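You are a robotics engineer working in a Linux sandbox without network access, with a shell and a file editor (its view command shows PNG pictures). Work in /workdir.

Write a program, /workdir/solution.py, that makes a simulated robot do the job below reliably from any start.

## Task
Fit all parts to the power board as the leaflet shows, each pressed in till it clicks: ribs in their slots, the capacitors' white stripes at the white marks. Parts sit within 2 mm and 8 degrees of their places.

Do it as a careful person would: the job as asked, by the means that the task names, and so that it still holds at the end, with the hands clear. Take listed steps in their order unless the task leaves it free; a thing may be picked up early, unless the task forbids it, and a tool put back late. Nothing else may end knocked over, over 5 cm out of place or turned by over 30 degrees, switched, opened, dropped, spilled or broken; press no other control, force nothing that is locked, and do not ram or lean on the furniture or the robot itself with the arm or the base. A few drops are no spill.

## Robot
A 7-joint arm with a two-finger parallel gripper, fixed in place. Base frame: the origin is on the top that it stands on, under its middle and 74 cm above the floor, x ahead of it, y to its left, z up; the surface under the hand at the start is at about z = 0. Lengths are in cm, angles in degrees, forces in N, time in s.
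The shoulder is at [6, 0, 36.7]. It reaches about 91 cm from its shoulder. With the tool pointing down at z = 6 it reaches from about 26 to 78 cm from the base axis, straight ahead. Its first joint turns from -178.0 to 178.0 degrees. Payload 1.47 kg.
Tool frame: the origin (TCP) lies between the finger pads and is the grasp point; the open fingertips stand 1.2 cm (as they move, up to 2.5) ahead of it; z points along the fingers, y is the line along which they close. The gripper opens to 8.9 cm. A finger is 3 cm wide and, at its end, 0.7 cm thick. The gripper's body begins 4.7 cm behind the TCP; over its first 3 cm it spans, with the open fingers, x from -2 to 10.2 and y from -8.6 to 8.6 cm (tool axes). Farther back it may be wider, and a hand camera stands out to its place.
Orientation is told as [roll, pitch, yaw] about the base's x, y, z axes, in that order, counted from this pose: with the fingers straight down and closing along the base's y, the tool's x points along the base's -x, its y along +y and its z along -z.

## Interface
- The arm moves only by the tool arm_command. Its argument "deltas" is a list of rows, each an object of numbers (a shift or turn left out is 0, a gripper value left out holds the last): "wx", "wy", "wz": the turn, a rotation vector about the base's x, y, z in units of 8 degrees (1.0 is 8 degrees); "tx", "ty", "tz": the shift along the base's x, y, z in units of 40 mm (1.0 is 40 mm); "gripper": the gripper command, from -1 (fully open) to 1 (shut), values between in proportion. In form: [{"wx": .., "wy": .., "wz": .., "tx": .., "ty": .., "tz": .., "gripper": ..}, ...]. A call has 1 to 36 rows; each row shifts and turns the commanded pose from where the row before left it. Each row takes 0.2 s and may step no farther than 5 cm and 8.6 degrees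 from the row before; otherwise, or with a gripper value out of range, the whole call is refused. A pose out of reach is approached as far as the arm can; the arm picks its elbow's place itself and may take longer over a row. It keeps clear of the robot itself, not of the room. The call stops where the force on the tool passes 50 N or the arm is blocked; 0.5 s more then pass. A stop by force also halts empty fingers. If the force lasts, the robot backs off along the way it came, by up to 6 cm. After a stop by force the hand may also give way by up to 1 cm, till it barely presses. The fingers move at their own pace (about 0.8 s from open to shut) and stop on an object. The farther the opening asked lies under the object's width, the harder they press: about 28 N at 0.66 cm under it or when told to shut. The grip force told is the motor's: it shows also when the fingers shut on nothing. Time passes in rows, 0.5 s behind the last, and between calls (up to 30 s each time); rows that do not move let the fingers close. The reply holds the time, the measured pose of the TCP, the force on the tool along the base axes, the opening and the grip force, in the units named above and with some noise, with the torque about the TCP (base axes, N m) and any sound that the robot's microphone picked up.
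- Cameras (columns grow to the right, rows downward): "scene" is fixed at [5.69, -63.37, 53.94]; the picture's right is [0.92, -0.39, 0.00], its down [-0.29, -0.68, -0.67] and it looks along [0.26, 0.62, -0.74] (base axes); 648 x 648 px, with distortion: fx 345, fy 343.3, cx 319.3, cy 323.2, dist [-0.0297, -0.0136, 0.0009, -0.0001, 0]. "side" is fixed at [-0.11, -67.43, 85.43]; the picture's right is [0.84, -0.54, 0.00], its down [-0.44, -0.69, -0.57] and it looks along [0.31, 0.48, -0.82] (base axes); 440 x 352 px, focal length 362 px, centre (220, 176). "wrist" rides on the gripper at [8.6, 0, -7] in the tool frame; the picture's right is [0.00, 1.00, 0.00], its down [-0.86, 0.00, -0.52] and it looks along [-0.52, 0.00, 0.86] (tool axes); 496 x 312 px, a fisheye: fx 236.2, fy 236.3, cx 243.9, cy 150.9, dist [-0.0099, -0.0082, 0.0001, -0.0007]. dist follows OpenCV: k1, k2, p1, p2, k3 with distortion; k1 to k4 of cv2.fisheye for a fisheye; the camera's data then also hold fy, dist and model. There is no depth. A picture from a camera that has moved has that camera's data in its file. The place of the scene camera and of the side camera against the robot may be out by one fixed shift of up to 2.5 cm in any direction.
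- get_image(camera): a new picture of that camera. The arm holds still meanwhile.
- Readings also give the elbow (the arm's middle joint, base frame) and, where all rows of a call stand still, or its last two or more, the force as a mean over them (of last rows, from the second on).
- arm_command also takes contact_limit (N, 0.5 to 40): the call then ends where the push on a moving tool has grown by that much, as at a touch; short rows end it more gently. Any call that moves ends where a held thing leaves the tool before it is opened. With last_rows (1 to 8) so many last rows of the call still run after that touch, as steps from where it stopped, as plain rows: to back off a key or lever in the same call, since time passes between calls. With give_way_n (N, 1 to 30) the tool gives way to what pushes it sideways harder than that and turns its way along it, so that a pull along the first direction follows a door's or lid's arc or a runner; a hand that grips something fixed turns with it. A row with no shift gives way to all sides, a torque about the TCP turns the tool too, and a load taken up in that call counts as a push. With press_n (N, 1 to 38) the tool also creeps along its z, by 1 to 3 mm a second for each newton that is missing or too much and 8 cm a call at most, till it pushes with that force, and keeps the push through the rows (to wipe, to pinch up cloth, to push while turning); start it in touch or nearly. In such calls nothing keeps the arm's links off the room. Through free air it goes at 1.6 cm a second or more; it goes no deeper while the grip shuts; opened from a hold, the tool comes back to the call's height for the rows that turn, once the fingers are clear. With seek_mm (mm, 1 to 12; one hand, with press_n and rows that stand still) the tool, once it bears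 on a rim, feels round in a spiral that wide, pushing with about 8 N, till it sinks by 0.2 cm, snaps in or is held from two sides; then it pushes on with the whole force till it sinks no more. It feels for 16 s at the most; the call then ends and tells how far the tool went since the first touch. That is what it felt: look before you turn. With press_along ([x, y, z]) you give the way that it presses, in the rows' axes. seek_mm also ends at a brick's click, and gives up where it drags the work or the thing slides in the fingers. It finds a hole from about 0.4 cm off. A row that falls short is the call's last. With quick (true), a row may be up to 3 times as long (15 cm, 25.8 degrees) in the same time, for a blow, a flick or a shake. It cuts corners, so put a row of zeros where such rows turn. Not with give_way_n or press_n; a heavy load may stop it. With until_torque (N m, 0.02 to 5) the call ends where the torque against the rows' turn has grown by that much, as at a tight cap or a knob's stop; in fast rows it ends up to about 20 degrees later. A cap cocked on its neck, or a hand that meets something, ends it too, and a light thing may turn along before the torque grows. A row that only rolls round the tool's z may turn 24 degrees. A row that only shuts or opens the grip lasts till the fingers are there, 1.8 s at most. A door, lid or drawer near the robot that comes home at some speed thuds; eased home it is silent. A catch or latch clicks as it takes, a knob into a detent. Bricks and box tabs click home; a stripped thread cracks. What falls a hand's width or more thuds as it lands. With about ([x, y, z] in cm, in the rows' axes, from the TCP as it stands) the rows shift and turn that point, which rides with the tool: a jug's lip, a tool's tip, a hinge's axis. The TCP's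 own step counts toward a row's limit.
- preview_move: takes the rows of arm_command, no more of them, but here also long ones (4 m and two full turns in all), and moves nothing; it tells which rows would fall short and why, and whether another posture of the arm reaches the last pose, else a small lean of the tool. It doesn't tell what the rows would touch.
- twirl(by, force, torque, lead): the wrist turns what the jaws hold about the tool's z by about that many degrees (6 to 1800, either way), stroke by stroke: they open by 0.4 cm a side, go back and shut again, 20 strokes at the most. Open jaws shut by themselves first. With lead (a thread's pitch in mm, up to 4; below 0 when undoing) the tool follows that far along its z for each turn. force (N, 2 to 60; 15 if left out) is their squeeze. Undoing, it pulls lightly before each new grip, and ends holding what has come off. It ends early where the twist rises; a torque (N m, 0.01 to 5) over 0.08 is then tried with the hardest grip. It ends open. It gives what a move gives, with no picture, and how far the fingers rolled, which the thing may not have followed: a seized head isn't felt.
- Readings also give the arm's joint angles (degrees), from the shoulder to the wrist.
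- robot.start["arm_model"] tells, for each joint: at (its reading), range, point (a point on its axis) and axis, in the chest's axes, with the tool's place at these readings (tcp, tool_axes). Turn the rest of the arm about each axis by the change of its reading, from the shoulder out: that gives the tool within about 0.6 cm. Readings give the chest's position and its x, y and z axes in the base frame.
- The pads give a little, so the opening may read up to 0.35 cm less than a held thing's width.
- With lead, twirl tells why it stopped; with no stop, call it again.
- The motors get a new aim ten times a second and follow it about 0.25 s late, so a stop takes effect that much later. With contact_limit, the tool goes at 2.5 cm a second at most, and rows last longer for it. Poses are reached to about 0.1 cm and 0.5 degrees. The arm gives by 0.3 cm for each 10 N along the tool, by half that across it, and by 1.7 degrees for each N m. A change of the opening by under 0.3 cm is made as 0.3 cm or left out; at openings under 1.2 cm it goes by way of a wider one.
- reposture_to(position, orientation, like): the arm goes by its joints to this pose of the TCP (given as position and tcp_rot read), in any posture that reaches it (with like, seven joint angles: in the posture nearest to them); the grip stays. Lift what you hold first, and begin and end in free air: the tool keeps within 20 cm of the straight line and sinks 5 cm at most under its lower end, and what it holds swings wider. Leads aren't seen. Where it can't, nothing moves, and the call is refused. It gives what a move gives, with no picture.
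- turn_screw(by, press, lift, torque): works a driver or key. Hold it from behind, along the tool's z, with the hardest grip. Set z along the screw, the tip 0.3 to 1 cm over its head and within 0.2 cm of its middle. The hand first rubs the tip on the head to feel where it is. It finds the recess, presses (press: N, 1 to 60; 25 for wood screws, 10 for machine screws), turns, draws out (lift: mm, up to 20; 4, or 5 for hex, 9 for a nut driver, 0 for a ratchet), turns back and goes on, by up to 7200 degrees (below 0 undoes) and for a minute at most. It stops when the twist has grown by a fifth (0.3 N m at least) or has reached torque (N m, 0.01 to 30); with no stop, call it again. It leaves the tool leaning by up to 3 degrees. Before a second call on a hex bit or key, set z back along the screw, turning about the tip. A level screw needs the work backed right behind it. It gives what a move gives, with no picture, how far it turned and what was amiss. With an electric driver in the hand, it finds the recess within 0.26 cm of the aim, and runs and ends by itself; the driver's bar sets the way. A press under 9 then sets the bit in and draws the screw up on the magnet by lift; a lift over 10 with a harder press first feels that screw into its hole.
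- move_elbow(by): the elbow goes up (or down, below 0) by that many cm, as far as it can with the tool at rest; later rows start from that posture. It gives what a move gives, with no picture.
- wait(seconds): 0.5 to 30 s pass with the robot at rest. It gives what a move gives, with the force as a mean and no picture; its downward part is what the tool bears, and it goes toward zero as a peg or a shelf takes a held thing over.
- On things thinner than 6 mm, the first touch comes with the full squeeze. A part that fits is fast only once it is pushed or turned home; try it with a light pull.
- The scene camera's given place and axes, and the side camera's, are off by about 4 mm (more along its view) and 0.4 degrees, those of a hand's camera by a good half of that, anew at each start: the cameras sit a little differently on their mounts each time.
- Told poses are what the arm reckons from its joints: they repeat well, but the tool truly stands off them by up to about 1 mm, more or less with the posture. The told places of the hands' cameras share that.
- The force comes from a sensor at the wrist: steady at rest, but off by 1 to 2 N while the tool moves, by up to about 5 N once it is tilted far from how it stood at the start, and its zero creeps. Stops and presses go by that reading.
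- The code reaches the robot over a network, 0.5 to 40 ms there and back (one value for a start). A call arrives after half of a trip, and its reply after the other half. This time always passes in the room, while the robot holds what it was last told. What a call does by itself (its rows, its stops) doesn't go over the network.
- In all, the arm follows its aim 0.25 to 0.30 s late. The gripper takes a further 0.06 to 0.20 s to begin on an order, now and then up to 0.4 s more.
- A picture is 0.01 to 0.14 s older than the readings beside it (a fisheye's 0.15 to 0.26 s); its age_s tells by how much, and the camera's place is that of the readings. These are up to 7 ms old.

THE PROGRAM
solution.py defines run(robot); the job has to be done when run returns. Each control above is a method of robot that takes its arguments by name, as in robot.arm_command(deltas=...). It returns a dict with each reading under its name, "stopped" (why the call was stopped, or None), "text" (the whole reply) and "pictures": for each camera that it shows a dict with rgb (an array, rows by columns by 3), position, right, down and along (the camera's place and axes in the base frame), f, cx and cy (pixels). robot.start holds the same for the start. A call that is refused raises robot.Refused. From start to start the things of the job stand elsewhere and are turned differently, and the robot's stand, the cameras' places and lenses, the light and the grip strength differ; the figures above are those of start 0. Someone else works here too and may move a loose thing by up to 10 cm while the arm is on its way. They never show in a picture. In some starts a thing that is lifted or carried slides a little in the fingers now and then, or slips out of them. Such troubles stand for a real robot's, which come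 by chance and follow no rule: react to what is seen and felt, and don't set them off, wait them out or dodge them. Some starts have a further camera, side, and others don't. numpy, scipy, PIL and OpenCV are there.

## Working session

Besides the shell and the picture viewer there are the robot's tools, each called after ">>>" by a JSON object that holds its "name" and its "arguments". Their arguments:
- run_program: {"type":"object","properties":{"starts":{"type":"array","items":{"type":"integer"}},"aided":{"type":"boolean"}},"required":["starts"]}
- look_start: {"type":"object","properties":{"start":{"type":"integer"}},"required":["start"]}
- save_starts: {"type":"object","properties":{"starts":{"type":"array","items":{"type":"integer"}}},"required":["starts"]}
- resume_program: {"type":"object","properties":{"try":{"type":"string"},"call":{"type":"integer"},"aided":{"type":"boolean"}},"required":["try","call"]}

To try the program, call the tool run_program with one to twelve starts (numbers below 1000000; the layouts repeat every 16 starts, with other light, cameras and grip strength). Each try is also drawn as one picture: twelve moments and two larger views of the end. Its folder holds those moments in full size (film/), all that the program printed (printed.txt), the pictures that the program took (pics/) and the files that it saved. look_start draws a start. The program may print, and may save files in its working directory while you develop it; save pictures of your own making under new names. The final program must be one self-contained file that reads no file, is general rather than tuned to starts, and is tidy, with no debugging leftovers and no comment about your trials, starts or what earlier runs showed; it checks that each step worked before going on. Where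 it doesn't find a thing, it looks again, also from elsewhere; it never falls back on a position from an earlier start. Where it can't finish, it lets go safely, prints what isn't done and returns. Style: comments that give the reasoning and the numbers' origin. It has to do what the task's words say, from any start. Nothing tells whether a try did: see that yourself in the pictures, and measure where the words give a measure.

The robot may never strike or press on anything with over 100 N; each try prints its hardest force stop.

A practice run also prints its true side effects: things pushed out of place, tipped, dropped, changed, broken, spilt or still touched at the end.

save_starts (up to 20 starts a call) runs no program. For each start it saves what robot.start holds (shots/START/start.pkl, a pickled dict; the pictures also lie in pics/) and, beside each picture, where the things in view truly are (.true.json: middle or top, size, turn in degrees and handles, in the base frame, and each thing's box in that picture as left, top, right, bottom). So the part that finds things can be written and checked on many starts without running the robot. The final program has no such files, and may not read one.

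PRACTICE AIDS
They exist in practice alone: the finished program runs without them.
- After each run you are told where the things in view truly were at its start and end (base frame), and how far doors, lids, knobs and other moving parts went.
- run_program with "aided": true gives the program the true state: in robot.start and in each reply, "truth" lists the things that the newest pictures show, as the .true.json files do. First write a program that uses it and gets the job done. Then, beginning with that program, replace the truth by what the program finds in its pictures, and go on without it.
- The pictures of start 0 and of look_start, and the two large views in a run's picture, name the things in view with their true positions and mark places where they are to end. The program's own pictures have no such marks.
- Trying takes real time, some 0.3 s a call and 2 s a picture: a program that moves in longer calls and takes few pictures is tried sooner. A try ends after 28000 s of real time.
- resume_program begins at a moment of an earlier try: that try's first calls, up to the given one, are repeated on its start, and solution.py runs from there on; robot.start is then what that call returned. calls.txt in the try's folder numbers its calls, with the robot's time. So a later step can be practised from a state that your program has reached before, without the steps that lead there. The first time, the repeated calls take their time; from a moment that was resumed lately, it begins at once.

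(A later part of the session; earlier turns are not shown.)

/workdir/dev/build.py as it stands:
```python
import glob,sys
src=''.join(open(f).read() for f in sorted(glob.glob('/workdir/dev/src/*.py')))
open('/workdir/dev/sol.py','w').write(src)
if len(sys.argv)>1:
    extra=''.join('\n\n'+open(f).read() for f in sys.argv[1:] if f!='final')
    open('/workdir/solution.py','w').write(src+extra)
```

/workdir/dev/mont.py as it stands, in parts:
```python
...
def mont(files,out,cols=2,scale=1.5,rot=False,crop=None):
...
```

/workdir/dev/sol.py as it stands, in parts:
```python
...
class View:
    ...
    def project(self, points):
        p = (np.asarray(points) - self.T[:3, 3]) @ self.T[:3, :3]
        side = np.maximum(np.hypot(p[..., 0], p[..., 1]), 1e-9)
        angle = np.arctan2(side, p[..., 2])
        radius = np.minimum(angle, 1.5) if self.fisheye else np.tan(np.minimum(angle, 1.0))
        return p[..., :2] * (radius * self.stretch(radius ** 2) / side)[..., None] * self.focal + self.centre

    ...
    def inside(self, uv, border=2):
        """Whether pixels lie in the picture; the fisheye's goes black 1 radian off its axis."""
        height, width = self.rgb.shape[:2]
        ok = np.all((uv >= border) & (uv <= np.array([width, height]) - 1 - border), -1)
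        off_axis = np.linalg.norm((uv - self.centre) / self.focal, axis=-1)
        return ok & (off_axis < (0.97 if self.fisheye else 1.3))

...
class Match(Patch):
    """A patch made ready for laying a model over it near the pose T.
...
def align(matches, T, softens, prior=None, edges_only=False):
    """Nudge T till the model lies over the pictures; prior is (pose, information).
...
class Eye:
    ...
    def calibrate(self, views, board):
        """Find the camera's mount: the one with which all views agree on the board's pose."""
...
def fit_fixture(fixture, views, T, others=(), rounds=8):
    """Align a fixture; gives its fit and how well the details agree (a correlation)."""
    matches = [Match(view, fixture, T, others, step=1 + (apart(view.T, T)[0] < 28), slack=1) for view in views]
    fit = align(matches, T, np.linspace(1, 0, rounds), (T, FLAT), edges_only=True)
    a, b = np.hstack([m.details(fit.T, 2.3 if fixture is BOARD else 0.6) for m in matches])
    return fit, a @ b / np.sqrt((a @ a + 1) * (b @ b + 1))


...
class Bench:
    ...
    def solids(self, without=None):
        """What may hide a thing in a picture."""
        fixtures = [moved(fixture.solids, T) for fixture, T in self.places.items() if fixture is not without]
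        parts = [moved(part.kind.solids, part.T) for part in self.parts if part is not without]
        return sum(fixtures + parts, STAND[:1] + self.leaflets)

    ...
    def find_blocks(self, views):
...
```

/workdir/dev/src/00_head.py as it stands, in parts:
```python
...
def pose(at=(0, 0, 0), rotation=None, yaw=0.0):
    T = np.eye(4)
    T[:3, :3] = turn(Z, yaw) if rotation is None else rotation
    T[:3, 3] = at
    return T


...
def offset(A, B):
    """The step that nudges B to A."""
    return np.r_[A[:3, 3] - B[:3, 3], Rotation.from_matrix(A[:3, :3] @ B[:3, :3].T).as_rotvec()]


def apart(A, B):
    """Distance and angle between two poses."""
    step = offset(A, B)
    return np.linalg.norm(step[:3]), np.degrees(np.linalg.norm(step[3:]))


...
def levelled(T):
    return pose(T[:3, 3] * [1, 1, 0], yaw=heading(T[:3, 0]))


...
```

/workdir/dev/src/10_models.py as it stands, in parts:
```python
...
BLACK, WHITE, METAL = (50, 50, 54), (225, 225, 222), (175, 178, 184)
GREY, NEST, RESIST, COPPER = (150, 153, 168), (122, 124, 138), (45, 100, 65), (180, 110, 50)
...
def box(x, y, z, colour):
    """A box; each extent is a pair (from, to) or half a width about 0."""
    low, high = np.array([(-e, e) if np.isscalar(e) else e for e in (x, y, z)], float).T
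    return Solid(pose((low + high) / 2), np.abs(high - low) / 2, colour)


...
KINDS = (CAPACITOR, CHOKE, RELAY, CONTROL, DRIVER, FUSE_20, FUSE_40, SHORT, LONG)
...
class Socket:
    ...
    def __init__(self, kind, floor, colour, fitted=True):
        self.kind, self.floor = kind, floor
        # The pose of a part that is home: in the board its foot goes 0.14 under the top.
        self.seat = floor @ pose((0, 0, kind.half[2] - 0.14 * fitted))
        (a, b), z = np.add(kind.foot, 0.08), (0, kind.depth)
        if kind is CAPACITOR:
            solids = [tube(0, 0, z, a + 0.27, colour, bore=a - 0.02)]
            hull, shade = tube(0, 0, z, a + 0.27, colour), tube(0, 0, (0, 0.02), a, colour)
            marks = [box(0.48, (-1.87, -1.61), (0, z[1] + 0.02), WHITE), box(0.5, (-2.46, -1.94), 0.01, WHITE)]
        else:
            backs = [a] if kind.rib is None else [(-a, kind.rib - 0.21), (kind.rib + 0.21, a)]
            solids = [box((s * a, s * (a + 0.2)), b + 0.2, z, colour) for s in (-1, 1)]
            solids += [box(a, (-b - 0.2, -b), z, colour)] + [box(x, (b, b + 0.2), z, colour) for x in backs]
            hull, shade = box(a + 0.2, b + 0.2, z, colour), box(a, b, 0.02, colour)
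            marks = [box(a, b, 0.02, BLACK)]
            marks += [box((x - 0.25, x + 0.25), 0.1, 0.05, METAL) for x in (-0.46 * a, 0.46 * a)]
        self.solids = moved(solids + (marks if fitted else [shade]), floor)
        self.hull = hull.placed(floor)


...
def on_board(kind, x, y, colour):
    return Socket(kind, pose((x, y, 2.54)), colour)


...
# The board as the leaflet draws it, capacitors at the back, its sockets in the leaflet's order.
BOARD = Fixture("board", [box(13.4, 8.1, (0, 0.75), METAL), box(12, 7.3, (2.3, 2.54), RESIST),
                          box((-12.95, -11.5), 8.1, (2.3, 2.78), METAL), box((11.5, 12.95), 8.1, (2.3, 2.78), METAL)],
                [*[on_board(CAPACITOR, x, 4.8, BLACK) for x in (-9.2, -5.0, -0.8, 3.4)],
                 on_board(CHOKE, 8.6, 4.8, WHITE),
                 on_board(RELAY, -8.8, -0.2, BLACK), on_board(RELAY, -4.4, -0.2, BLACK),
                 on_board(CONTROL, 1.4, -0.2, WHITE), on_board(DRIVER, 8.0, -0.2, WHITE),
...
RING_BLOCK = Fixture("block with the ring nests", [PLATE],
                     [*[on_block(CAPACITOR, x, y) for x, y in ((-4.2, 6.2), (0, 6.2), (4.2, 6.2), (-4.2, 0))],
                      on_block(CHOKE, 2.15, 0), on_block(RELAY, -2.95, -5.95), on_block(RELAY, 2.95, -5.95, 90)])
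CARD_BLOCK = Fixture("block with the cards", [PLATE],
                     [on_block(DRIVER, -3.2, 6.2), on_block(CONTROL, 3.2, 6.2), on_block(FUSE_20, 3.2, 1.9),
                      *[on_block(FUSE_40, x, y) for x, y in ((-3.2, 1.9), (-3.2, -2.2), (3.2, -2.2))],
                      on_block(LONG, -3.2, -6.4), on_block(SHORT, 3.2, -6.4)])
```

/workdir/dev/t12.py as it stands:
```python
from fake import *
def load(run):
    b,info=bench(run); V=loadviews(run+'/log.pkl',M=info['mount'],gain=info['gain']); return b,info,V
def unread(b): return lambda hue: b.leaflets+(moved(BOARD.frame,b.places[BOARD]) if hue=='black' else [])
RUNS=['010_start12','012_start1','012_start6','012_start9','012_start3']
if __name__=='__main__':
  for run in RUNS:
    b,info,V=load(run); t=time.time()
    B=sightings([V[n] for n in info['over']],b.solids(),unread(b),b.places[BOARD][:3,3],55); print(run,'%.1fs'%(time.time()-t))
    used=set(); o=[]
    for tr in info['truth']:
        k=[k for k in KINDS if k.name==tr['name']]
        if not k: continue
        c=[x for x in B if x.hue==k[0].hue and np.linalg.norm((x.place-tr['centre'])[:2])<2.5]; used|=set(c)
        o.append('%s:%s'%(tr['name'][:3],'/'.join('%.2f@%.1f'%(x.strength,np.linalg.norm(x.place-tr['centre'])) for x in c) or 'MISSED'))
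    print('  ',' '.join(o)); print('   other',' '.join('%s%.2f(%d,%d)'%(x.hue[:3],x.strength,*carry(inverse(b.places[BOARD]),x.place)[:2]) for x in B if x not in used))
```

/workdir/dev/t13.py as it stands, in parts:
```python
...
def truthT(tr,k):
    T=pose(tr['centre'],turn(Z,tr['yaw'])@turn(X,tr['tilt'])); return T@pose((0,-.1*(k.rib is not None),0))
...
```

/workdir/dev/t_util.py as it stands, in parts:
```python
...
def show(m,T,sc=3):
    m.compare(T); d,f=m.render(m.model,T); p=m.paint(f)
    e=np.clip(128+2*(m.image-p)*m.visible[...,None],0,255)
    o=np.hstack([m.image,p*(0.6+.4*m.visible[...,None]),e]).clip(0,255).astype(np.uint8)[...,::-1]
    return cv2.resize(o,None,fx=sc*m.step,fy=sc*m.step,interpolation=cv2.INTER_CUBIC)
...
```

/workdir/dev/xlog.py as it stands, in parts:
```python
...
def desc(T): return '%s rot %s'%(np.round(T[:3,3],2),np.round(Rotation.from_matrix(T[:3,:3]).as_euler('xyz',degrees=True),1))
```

```bash
cd /workdir/dev; python3 - <<'E'
s=open('src/10_models.py').read()
s=s.replace("pose((x, y, 2.54))","pose((x, y, 2.4))")
s=s.replace("""box(13.4, 8.1, (0, 0.75), METAL), box(12, 7.3, (2.3, 2.54), RESIST),
                          box((-12.95, -11.5), 8.1, (2.3, 2.78), METAL), box((11.5, 12.95), 8.1, (2.3, 2.78), METAL)]""","""box(13.4, 8.1, (0, 0.6), METAL), box(12, 7.3, (2.2, 2.4), RESIST),
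                          box((-12.95, -11.5), 8.1, (2.2, 2.64), METAL), box((11.5, 12.95), 8.1, (2.2, 2.64), METAL)]""")
s=s.replace("""        # The pose of a part that is home: in the board its foot goes 0.14 under the top.
        self.seat = floor @ pose((0, 0, kind.half[2] - 0.14 * fitted))""","""        self.seat = floor @ pose((0, 0, kind.half[2]))      # the pose of a part that is home""")
open('src/10_models.py','w').write(s)
E
python3 build.py; cat > t14.py <<'E'
from t13 import *
for run in RUNS:
    b,info,V=load(run); close=[v for v in V if v.tag=='survey'][-4:]; b.eye.mount=np.eye(4); t=time.time()
    board=b.eye.calibrate(close,levelled(b.places[BOARD])); print(run,desc(info['mount']),'->',desc(b.eye.mount),desc(board),'%.1f'%(time.time()-t))
    print('    ',[np.round(offset(align([Match(v,BOARD,board)],board,(0,0,0,0),edges_only=True).T,board)*[1,1,1,57,57,57],2) for v in close[:2]])
    info['mount']=b.eye.mount; info['places']['board']=board; b.places[BOARD]=board
    for v in V: v.T=v.told@b.eye.mount
    b.find_blocks([V[n] for n in info['over']])
    for f in (RING_BLOCK,CARD_BLOCK):
        T=b.places[f]; vs=sorted((v for v in V if v.inside(v.project(T[:3,3]),40)),key=lambda v:apart(v.T,T)[0])[:4]
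        fit,ag=fit_fixture(f,vs,T,b.solids(without=f)); print('    ',desc(T),desc(fit.T),'%.2f'%ag); info['places'][f.name]=levelled(fit.T)
    pickle.dump(info,open('/workdir/runs/%s/info.pkl'%run,'wb'))
E
python3 t14.py; cat > t15.py <<'E'
from t13 import *
o=[]
for run,name,i in (('012_start6','capacitor',0),('012_start9','capacitor',0),('012_start9','long terminal block',0),('012_start1','short terminal block',0),('012_start9','yellow fuse',0)):
    b,info,V=load(run); tr=[t for t in info['truth'] if t['name']==name][i]; k=[k for k in KINDS if k.name==name][0]; T=truthT(tr,k)
    vs=[v for v in V if v.tag!='survey' and np.linalg.norm(np.array(v.tag)-tr['centre'])<5][:3]; row=[]
    for v in vs:
        m=Match(v,k,T,b.solids(),1,2); im=show(m,T,2); w=im.shape[1]//3; row.append(cv2.resize(im[:,:2*w],(330,165)))
    o+=row+[row[0]*0]*(3-len(row))
mont(o,'../v/m.png',3,1)
E
python3 t15.py
```

```text
010_start12 [ 0.08  0.26 -0.15] rot [ 0.  -0.1 -0.1] -> [ 0.08  0.16 -0.07] rot [ 0.1 -0.1 -0.1] [38.98 34.07 -0.  ] rot [-0.1 -0.1 -0.1] 2.3
     [array([-0.  ,  0.  ,  0.02, -0.11, -0.03,  0.1 ]), array([ 0.01,  0.03, -0.03,  0.16,  0.18,  0.01])]
     [15.07 32.89 -0.  ] rot [0.  0.  0.1] [15.15 32.8  -0.08] rot [ 0.1 -0.   0.3] 0.50
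     [61.79 26.11  0.  ] rot [0.  0.  4.2] [61.78 26.1  -0.06] rot [ 0.  -0.   4.1] 0.30
012_start1 [-0.37  0.17 -0.4 ] rot [-0.2  0.1  0.2] -> [-0.35  0.07 -0.28] rot [-0.2  0.1  0.3] [ 24.73 -23.49  -0.  ] rot [   0.    -0.1 -135.2] 2.0
     [array([ 0.02, -0.01,  0.04, -0.1 , -0.14, -0.01]), array([-0.01, -0.03, -0.03, -0.09, -0.06, -0.12])]
     [38.69 -1.99 -0.  ] rot [   0.     0.  -136.2] [38.69 -2.18 -0.09] rot [   0.    -0.  -136.1] 0.51
     [  7.52 -42.63  -0.  ] rot [   0.     0.  -112.6] [  7.35 -42.56  -0.08] rot [   0.    -0.  -112.5] 0.38
012_start6 [-0.12  0.23 -0.17] rot [0.  0.  0.2] -> [-0.11  0.11 -0.07] rot [-0.  -0.   0.2] [ 35.96 -34.    -0.  ] rot [   0.1   -0.1 -179.9] 3.4
     [array([ 0.01, -0.01, -0.02, -0.1 ,  0.04,  0.13]), array([-0.  , -0.01,  0.01,  0.08, -0.11, -0.  ])]
     [ 59.73 -32.68  -0.  ] rot [   0.     0.  -179.7] [ 59.76 -32.68  -0.1 ] rot [   0.1    0.  -180. ] 0.67
     [ 10.68 -23.39   0.  ] rot [   0.     0.  -153.2] [ 10.69 -23.42  -0.04] rot [  -0.1   -0.  -152.9] 0.46
012_start9 [0.19 0.31 0.41] rot [-0.1 -0.1  0.3] -> [0.14 0.22 0.5 ] rot [-0.1 -0.   0.3] [34.11 31.04 -0.  ] rot [  0.1  -0.2 -90.4] 1.9
     [array([ 0.13,  0.09,  0.17, -0.22, -0.29,  0.61]), array([-0.16,  0.23,  0.19,  0.4 ,  0.04,  0.2 ])]
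     [32.71 54.85 -0.  ] rot [  0.    0.  -90.2] [32.8  55.01 -0.19] rot [  0.    0.  -90.4] 0.54
     [31.87  8.75  0.  ] rot [  0.    0.  -97.3] [31.72  8.72  0.  ] rot [ -0.   -0.  -97.3] 0.40
012_start3 [0.04 0.34 0.23] rot [-0.1  0.1 -0.1] -> [0.09 0.09 0.35] rot [-0.4 -0.1 -0. ] [34.11 41.04  0.  ] rot [  0.1  -0.1 -90.1] 2.0
     [array([-0.03,  0.01,  0.06,  0.2 ,  0.3 ,  0.39]), array([-0.01,  0.04, -0.02,  0.15, -0.21,  0.64])]
     [21.24 61.93 -0.  ] rot [  0.    0.  -63.7] [21.39 62.   -0.09] rot [  0.1   0.  -64.3] 0.38
     [25.61 16.91  0.  ] rot [  0.    0.  -90.2] [25.6  16.96 -0.06] rot [  0.1  -0.  -90. ] 0.32
```

View /workdir/v/m.png

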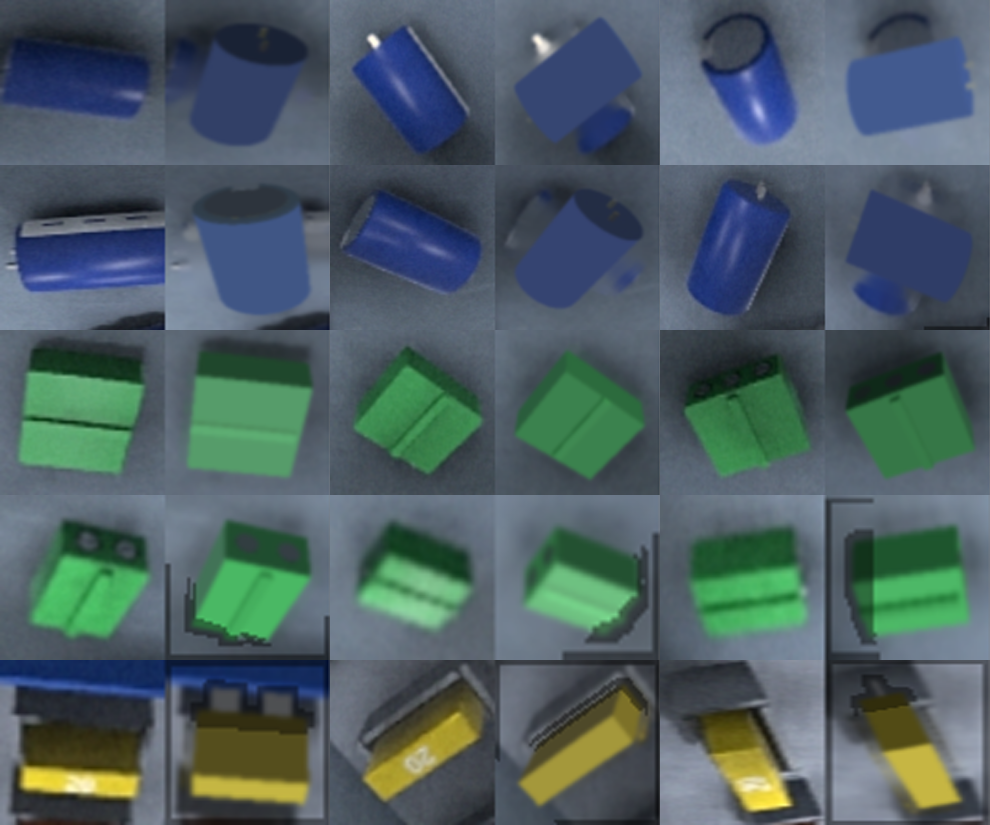

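```bash
cd /workdir; ls; ls dev dev/src; wc -l dev/src/*.py
```

```text
dev
pics
runs
shots
solution.py
start0
v
dev:
a.txt
b.txt
ba.py
boards.pkl
build.py
fake.py
fix9.pkl
geo.py
he15.npy
mont.py
rec_010_start12.pkl
rec_012_start1.pkl
rec_012_start6.pkl
rec_012_start9.pkl
sock.pkl
sol.py
src
t1.py
t10.py
t11.py
t12.py
t13.py
t14.py
t15.py
t2.py
t3.py
t4.py
t5.py
t6.py
t7.py
t8.py
t9.py
t_util.py
truth.pkl
x1.py
x2.py
x3.py
x4.py
xh.py
xlib.py
xlog.py

dev/src:
00_head.py
10_models.py
20_vision.py
30_arm.py
35_eye.py
40_find.py
45_parts.py
50_bench.py
   84 dev/src/00_head.py
  211 dev/src/10_models.py
  289 dev/src/20_vision.py
  323 dev/src/30_arm.py
   88 dev/src/35_eye.py
  141 dev/src/40_find.py
   94 dev/src/45_parts.py
   78 dev/src/50_bench.py
 1308 total
```

```bash
cd /workdir/dev/src; cat 00_head.py 10_models.py
```

```text
"""Fit the fifteen parts to the power board, in the leaflet's order.

Everything is found by laying solid models over the hand camera's pictures. A part that
lies on its side is taken with a leaning hand, stood up, and taken anew from above; then
it is set into its socket by sight and touch and pressed till it clicks.
Lengths are in cm, angles in degrees, forces in N. A pose is a 4 x 4 matrix.
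"""
import functools
import itertools

import cv2
import numpy as np
from scipy import ndimage
from scipy.spatial.transform import Rotation

X, Y, Z = np.eye(3)
DOWN = np.diag([-1.0, 1.0, -1.0])       # the tool's axes at roll = pitch = yaw = 0


class Trouble(Exception):
    """A step didn't work out; the caller looks again and tries another way."""


# ---------------------------------------------------------------------------- poses

def turn(axis, degrees):
    """The rotation matrix about a unit axis."""
    return cv2.Rodrigues(np.radians(degrees) * np.asarray(axis, float))[0]


def pose(at=(0, 0, 0), rotation=None, yaw=0.0):
    T = np.eye(4)
    T[:3, :3] = turn(Z, yaw) if rotation is None else rotation
    T[:3, 3] = at
    return T


def inverse(T):
    return pose(-T[:3, :3].T @ T[:3, 3], T[:3, :3].T)


def carry(T, points):
    return np.asarray(points, float) @ T[:3, :3].T + T[:3, 3]


def shifted(T, by):
    return pose(T[:3, 3] + by, T[:3, :3])


def nudged(T, step):
    """T shifted by step[:3] and turned about its own origin by step[3:] (radians)."""
    return pose(T[:3, 3] + step[:3], cv2.Rodrigues(np.asarray(step[3:], float))[0] @ T[:3, :3])


def offset(A, B):
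    """The step that nudges B to A."""
    return np.r_[A[:3, 3] - B[:3, 3], Rotation.from_matrix(A[:3, :3] @ B[:3, :3].T).as_rotvec()]


def apart(A, B):
    """Distance and angle between two poses."""
    step = offset(A, B)
    return np.linalg.norm(step[:3]), np.degrees(np.linalg.norm(step[3:]))


def unit(v):
    return v / np.maximum(np.linalg.norm(v, axis=-1, keepdims=True), 1e-9)


def heading(v):
    return np.degrees(np.arctan2(v[1], v[0]))


def lean(v):
    """The angle between a unit vector and the vertical."""
    return np.degrees(np.arccos(np.clip(v[..., 2], -1, 1)))


def levelled(T):
    return pose(T[:3, 3] * [1, 1, 0], yaw=heading(T[:3, 0]))


CORNERS = np.array(list(itertools.product((-1.0, 1.0), repeat=3)))
QUARTER_TURNS = np.round(Rotation.create_group("O").as_matrix())    # the 24 of a cube


# --------------------------------------------------------------------------- models
# The sizes were measured in close pictures of the things. Colours are as the camera
# shows them on a face turned to the light, in a picture where the table reads TABLE.

TABLE = np.array([120.0, 134.0, 152.0])
BLACK, WHITE, METAL = (50, 50, 54), (225, 225, 222), (175, 178, 184)
GREY, NEST, RESIST, COPPER = (150, 153, 168), (122, 124, 138), (45, 100, 65), (180, 110, 50)
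BLUE, GREEN, RED = (45, 70, 170), (70, 170, 85), (175, 48, 52)
ORANGE, YELLOW = (225, 115, 42), (215, 190, 45)


class Solid:
    """A box or, with a bore, a tube round its own z (a cylinder if the bore is 0)."""

    def __init__(self, T, half, colour, bore=None):
        self.T, self.half, self.colour, self.bore = T, np.array(half, float), colour, bore
        self.turned = not np.allclose(T[:3, :3], np.eye(3))

    def placed(self, T):
        return Solid(T @ self.T, self.half, self.colour, self.bore)

    def hit(self, origin, rays):
        """For rays (3 x ...) from an origin: how far each goes, and which face it meets."""
        o = [origin[k] - self.T[k, 3] for k in range(3)]
        if self.turned:
            R = self.T[:3, :3].astype(np.float32)
            o = [sum(R[j, k] * o[j] for j in range(3)) for k in range(3)]
            rays = np.tensordot(R.T, rays, 1)
        o = [np.float32(v) for v in o]
        half = self.half.astype(np.float32)
        near, far = [], []
        for k in (range(3) if self.bore is None else (2,)):
            per = 1 / (rays[k] + np.float32(1e-12))
            mid, span = -o[k] * per, half[k] * np.abs(per)
            near.append(mid - span)
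            far.append(mid + span)
        if self.bore is None:
            t = np.maximum(np.maximum(near[0], near[1]), near[2])
            met = t < np.minimum(np.minimum(far[0], far[1]), far[2])
            face = np.where(t == near[2], 2, t == near[1])
        else:
            flat = rays[0] ** 2 + rays[1] ** 2 + np.float32(1e-12)
            mid = -(o[0] * rays[0] + o[1] * rays[1]) / flat
            miss = (o[0] * rays[1] - o[1] * rays[0]) ** 2 / flat     # squared, from the axis
            if np.all(flat < 1e-9):
                mid, miss = near[0], o[0] ** 2 + o[1] ** 2
            outer = np.sqrt(np.maximum(half[0] ** 2 - miss, 0) / flat)
            inner = np.sqrt(np.maximum(np.float32(self.bore) ** 2 - miss, 0) / flat)
            t = np.maximum(near[0], mid - outer)
            in_bore = np.abs(t - mid) < inner
            face = np.where(in_bore, 1, 2 * (t == near[0]))
            t = np.where(in_bore, mid + inner, t)
            met = t < np.minimum(far[0], mid + outer)
        return np.where(met & (t > 0), t, np.float32(np.inf)), face


def box(x, y, z, colour):
    """A box; each extent is a pair (from, to) or half a width about 0."""
    low, high = np.array([(-e, e) if np.isscalar(e) else e for e in (x, y, z)], float).T
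    return Solid(pose((low + high) / 2), np.abs(high - low) / 2, colour)


def tube(x, y, z, radius, colour, bore=0.0):
    return Solid(pose((x, y, (z[0] + z[1]) / 2)), (radius, radius, (z[1] - z[0]) / 2), colour, bore)


def moved(solids, T):
    return [s.placed(T) for s in solids]


class Model:
    def __init__(self, solids):
        self.solids = solids
        self.corners = np.array([carry(s.T, CORNERS * s.half) for s in solids])
        self.colours = np.repeat([s.colour for s in solids], 3, axis=0).astype(np.float32)


class Kind(Model):
    """A kind of part. Its origin is the middle of its body, z is up and a rib is at +y.

    half: half its size. body: the extent in z of what the fingers may hold. hue: the
    colour that gives it away. foot: half the size of what goes into a socket, and how deep
    it goes. rib: the rib's x. twofold: it fits either way round.
    """

    def __init__(self, name, half, body, hue, solids, foot, rib=None, twofold=False):
        super().__init__(solids)
        self.name, self.half, self.body, self.hue = name, np.array(half, float), body, hue
        self.foot, self.depth, self.rib, self.twofold = foot[:2], foot[2], rib, twofold


def capacitor_solids(foot=-2.1, top=2.5, radius=1.5, lid=1.17, stripe=0.48, proud=1.54, tab=0.9):
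    return [tube(0, 0, (foot, top - 0.08), radius, BLUE),
            tube(0, 0, (foot, top - 0.01), radius - 0.08, BLUE),
            tube(0, 0, (top - 0.1, top), lid, METAL),
            box(stripe, (-proud, -1.3), (foot + 0.15, top - 0.1), WHITE),
            box(0.4, (-1.45, -tab), (top - 0.1, top + 0.02), WHITE),
            box(0.09, (0.42, 0.58), (-2.5, foot), METAL),
            box(0.09, (-0.58, -0.42), (-2.5, foot), METAL)]


def choke_solids():
    ring = [tube(0, 0, (-0.4, 0.4), 1.78, COPPER, bore=0.76), tube(0, 0, (-0.72, 0.72), 1.53, COPPER, bore=0.82)]
    pins = [box((x - 0.08, x + 0.08), (y - 0.08, y + 0.08), (-2.4, -2.0), METAL)
            for x in (-1.33, 1.33) for y in (-0.41, 0.41)]
    return [box(1.9, 1.0, (-2.0, -1.13), BLACK), *moved(ring, pose((0, 0, 0.61), turn(X, 90))), *pins]


def relay_solids():
    blades = [box((x - 0.31, x + 0.31), (y - 0.05, y + 0.05), (-1.93, -1.0), METAL)
              for x in (-0.81, 0.81) for y in (-0.6, 0.6)]
    return [box(1.4, 1.2, (-1.02, 1.89), BLACK), box(0.17, (1.1, 1.43), (-0.99, 1.81), WHITE), *blades]


def card_solids(colour):
    """The card, its plug, the chip on its front and the rib on the plug's back."""
    return [box(2.6, 0.1, (-1.1, 2.3), colour), box(2.2, 0.35, (-2.3, -1.1), BLACK),
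            box(0.95, (-0.4, 0), (-0.47, 0.73), BLACK), box((-1.35, -1.05), (0.35, 0.55), (-2.3, -1.15), GREY)]


def fuse_solids(colour, foot=-0.5, blade_x=0.72, wide=0.4):
    return [box(1.45, 0.4, (foot, 1.7), colour),
            *[box((x - wide, x + wide), 0.04, (-1.7, foot), METAL) for x in (-blade_x, blade_x)]]


def terminal_solids(ways, rib=0.16, proud=0.85, rib_top=1.35, screw=0.3, hole=0.0):
    """A terminal block has a screw on top and a wire hole in front for each way, 1.1 apart."""
    solids = [box(0.55 * ways, 0.65, 1.5, GREEN), box(rib, (0.65, proud), (-1.5, rib_top), GREEN)]
    for x in 1.1 * (np.arange(ways) - (ways - 1) / 2):
        solids += [tube(x, 0, (1.4, 1.52), screw, (85, 90, 92)),
                   box((x - 0.28, x + 0.28), (-0.66, -0.6), (hole - 0.3, hole + 0.3), BLACK)]
    return solids


CAPACITOR = Kind("capacitor", (1.5, 1.5, 2.5), (-2.1, 2.5), "blue", capacitor_solids(), (1.5, 1.5, 1.33))
CHOKE = Kind("ring choke", (1.9, 1.0, 2.4), (-2.0, 2.4), "copper", choke_solids(), (1.9, 1.0, 1.07),
             twofold=True)
RELAY = Kind("relay", (1.4, 1.2, 1.9), (-1.1, 1.9), "black", relay_solids(), (1.4, 1.2, 1.65), rib=0.0)
CONTROL, DRIVER = (Kind(name, (2.6, 0.35, 2.3), (-1.5, 2.3), hue, card_solids(colour), (2.2, 0.35, 0.9), rib=-1.2)
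                   for name, hue, colour in (("control card", "blue", BLUE), ("driver card", "red", RED)))
FUSE_20, FUSE_40 = (Kind(name, (1.45, 0.4, 1.7), (-0.5, 1.7), hue, fuse_solids(colour), (1.45, 0.4, 1.86), twofold=True)
                    for name, hue, colour in (("yellow fuse", "yellow", YELLOW), ("orange fuse", "copper", ORANGE)))
SHORT, LONG = (Kind(name, (0.55 * ways, 0.65, 1.5), (-1.5, 1.5), "green", terminal_solids(ways),
                    (0.55 * ways, 0.65, 1.08), rib=0.0)
               for name, ways in (("short terminal block", 2), ("long terminal block", 3)))
KINDS = (CAPACITOR, CHOKE, RELAY, CONTROL, DRIVER, FUSE_20, FUSE_40, SHORT, LONG)
HUES = sorted({kind.hue for kind in KINDS})


class Socket:
    """A socket of the board or a nest of a kitting block; floor is its pose in their frame.

    Its walls are 0.2 thick and leave 0.08 of play each side.
    """

    def __init__(self, kind, floor, colour, fitted=True):
        self.kind, self.floor = kind, floor
        self.seat = floor @ pose((0, 0, kind.half[2]))      # the pose of a part that is home
        (a, b), z = np.add(kind.foot, 0.08), (0, kind.depth)
        if kind is CAPACITOR:
            solids = [tube(0, 0, z, a + 0.27, colour, bore=a - 0.02)]
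            hull, shade = tube(0, 0, z, a + 0.27, colour), tube(0, 0, (0, 0.02), a, colour)
            marks = [box(0.48, (-1.87, -1.61), (0, z[1] + 0.02), WHITE), box(0.5, (-2.46, -1.94), 0.01, WHITE)]
        else:
            backs = [a] if kind.rib is None else [(-a, kind.rib - 0.21), (kind.rib + 0.21, a)]
            solids = [box((s * a, s * (a + 0.2)), b + 0.2, z, colour) for s in (-1, 1)]
            solids += [box(a, (-b - 0.2, -b), z, colour)] + [box(x, (b, b + 0.2), z, colour) for x in backs]
            hull, shade = box(a + 0.2, b + 0.2, z, colour), box(a, b, 0.02, colour)
            marks = [box(a, b, 0.02, BLACK)]
            marks += [box((x - 0.25, x + 0.25), 0.1, 0.05, METAL) for x in (-0.46 * a, 0.46 * a)]
        self.solids = moved(solids + (marks if fitted else [shade]), floor)
        self.hull = hull.placed(floor)


class Fixture(Model):
    """The board or a kitting block. Its origin is on the table, under its middle."""

    def __init__(self, name, frame, sockets):
        super().__init__(frame + [solid for socket in sockets for solid in socket.solids])
        self.name, self.frame, self.sockets = name, frame, sockets
        self.hull = frame + [socket.hull for socket in sockets]


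def on_board(kind, x, y, colour):
    return Socket(kind, pose((x, y, 2.4)), colour)


def on_block(kind, x, y, yaw=0):
    return Socket(kind, pose((x, y, 0.9), yaw=yaw), NEST, fitted=False)


# The board as the leaflet draws it, capacitors at the back, its sockets in the leaflet's order.
BOARD = Fixture("board", [box(13.4, 8.1, (0, 0.6), METAL), box(12, 7.3, (2.2, 2.4), RESIST),
                          box((-12.95, -11.5), 8.1, (2.2, 2.64), METAL), box((11.5, 12.95), 8.1, (2.2, 2.64), METAL)],
                [*[on_board(CAPACITOR, x, 4.8, BLACK) for x in (-9.2, -5.0, -0.8, 3.4)],
                 on_board(CHOKE, 8.6, 4.8, WHITE),
                 on_board(RELAY, -8.8, -0.2, BLACK), on_board(RELAY, -4.4, -0.2, BLACK),
                 on_board(CONTROL, 1.4, -0.2, WHITE), on_board(DRIVER, 8.0, -0.2, WHITE),
                 on_board(FUSE_20, -4.4, -3.2, BLACK), on_board(FUSE_40, -9.2, -3.2, BLACK),
                 on_board(FUSE_40, -9.2, -5.9, BLACK), on_board(FUSE_40, -4.4, -5.9, BLACK),
                 on_board(SHORT, 2.2, -4.4, GREEN), on_board(LONG, 8.0, -4.4, GREEN)])
PLATE = box(6.6, 9.2, (0, 0.9), GREY)
RING_BLOCK = Fixture("block with the ring nests", [PLATE],
                     [*[on_block(CAPACITOR, x, y) for x, y in ((-4.2, 6.2), (0, 6.2), (4.2, 6.2), (-4.2, 0))],
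                      on_block(CHOKE, 2.15, 0), on_block(RELAY, -2.95, -5.95), on_block(RELAY, 2.95, -5.95, 90)])
CARD_BLOCK = Fixture("block with the cards", [PLATE],
                     [on_block(DRIVER, -3.2, 6.2), on_block(CONTROL, 3.2, 6.2), on_block(FUSE_20, 3.2, 1.9),
                      *[on_block(FUSE_40, x, y) for x, y in ((-3.2, 1.9), (-3.2, -2.2), (3.2, -2.2))],
                      on_block(LONG, -3.2, -6.4), on_block(SHORT, 3.2, -6.4)])
```

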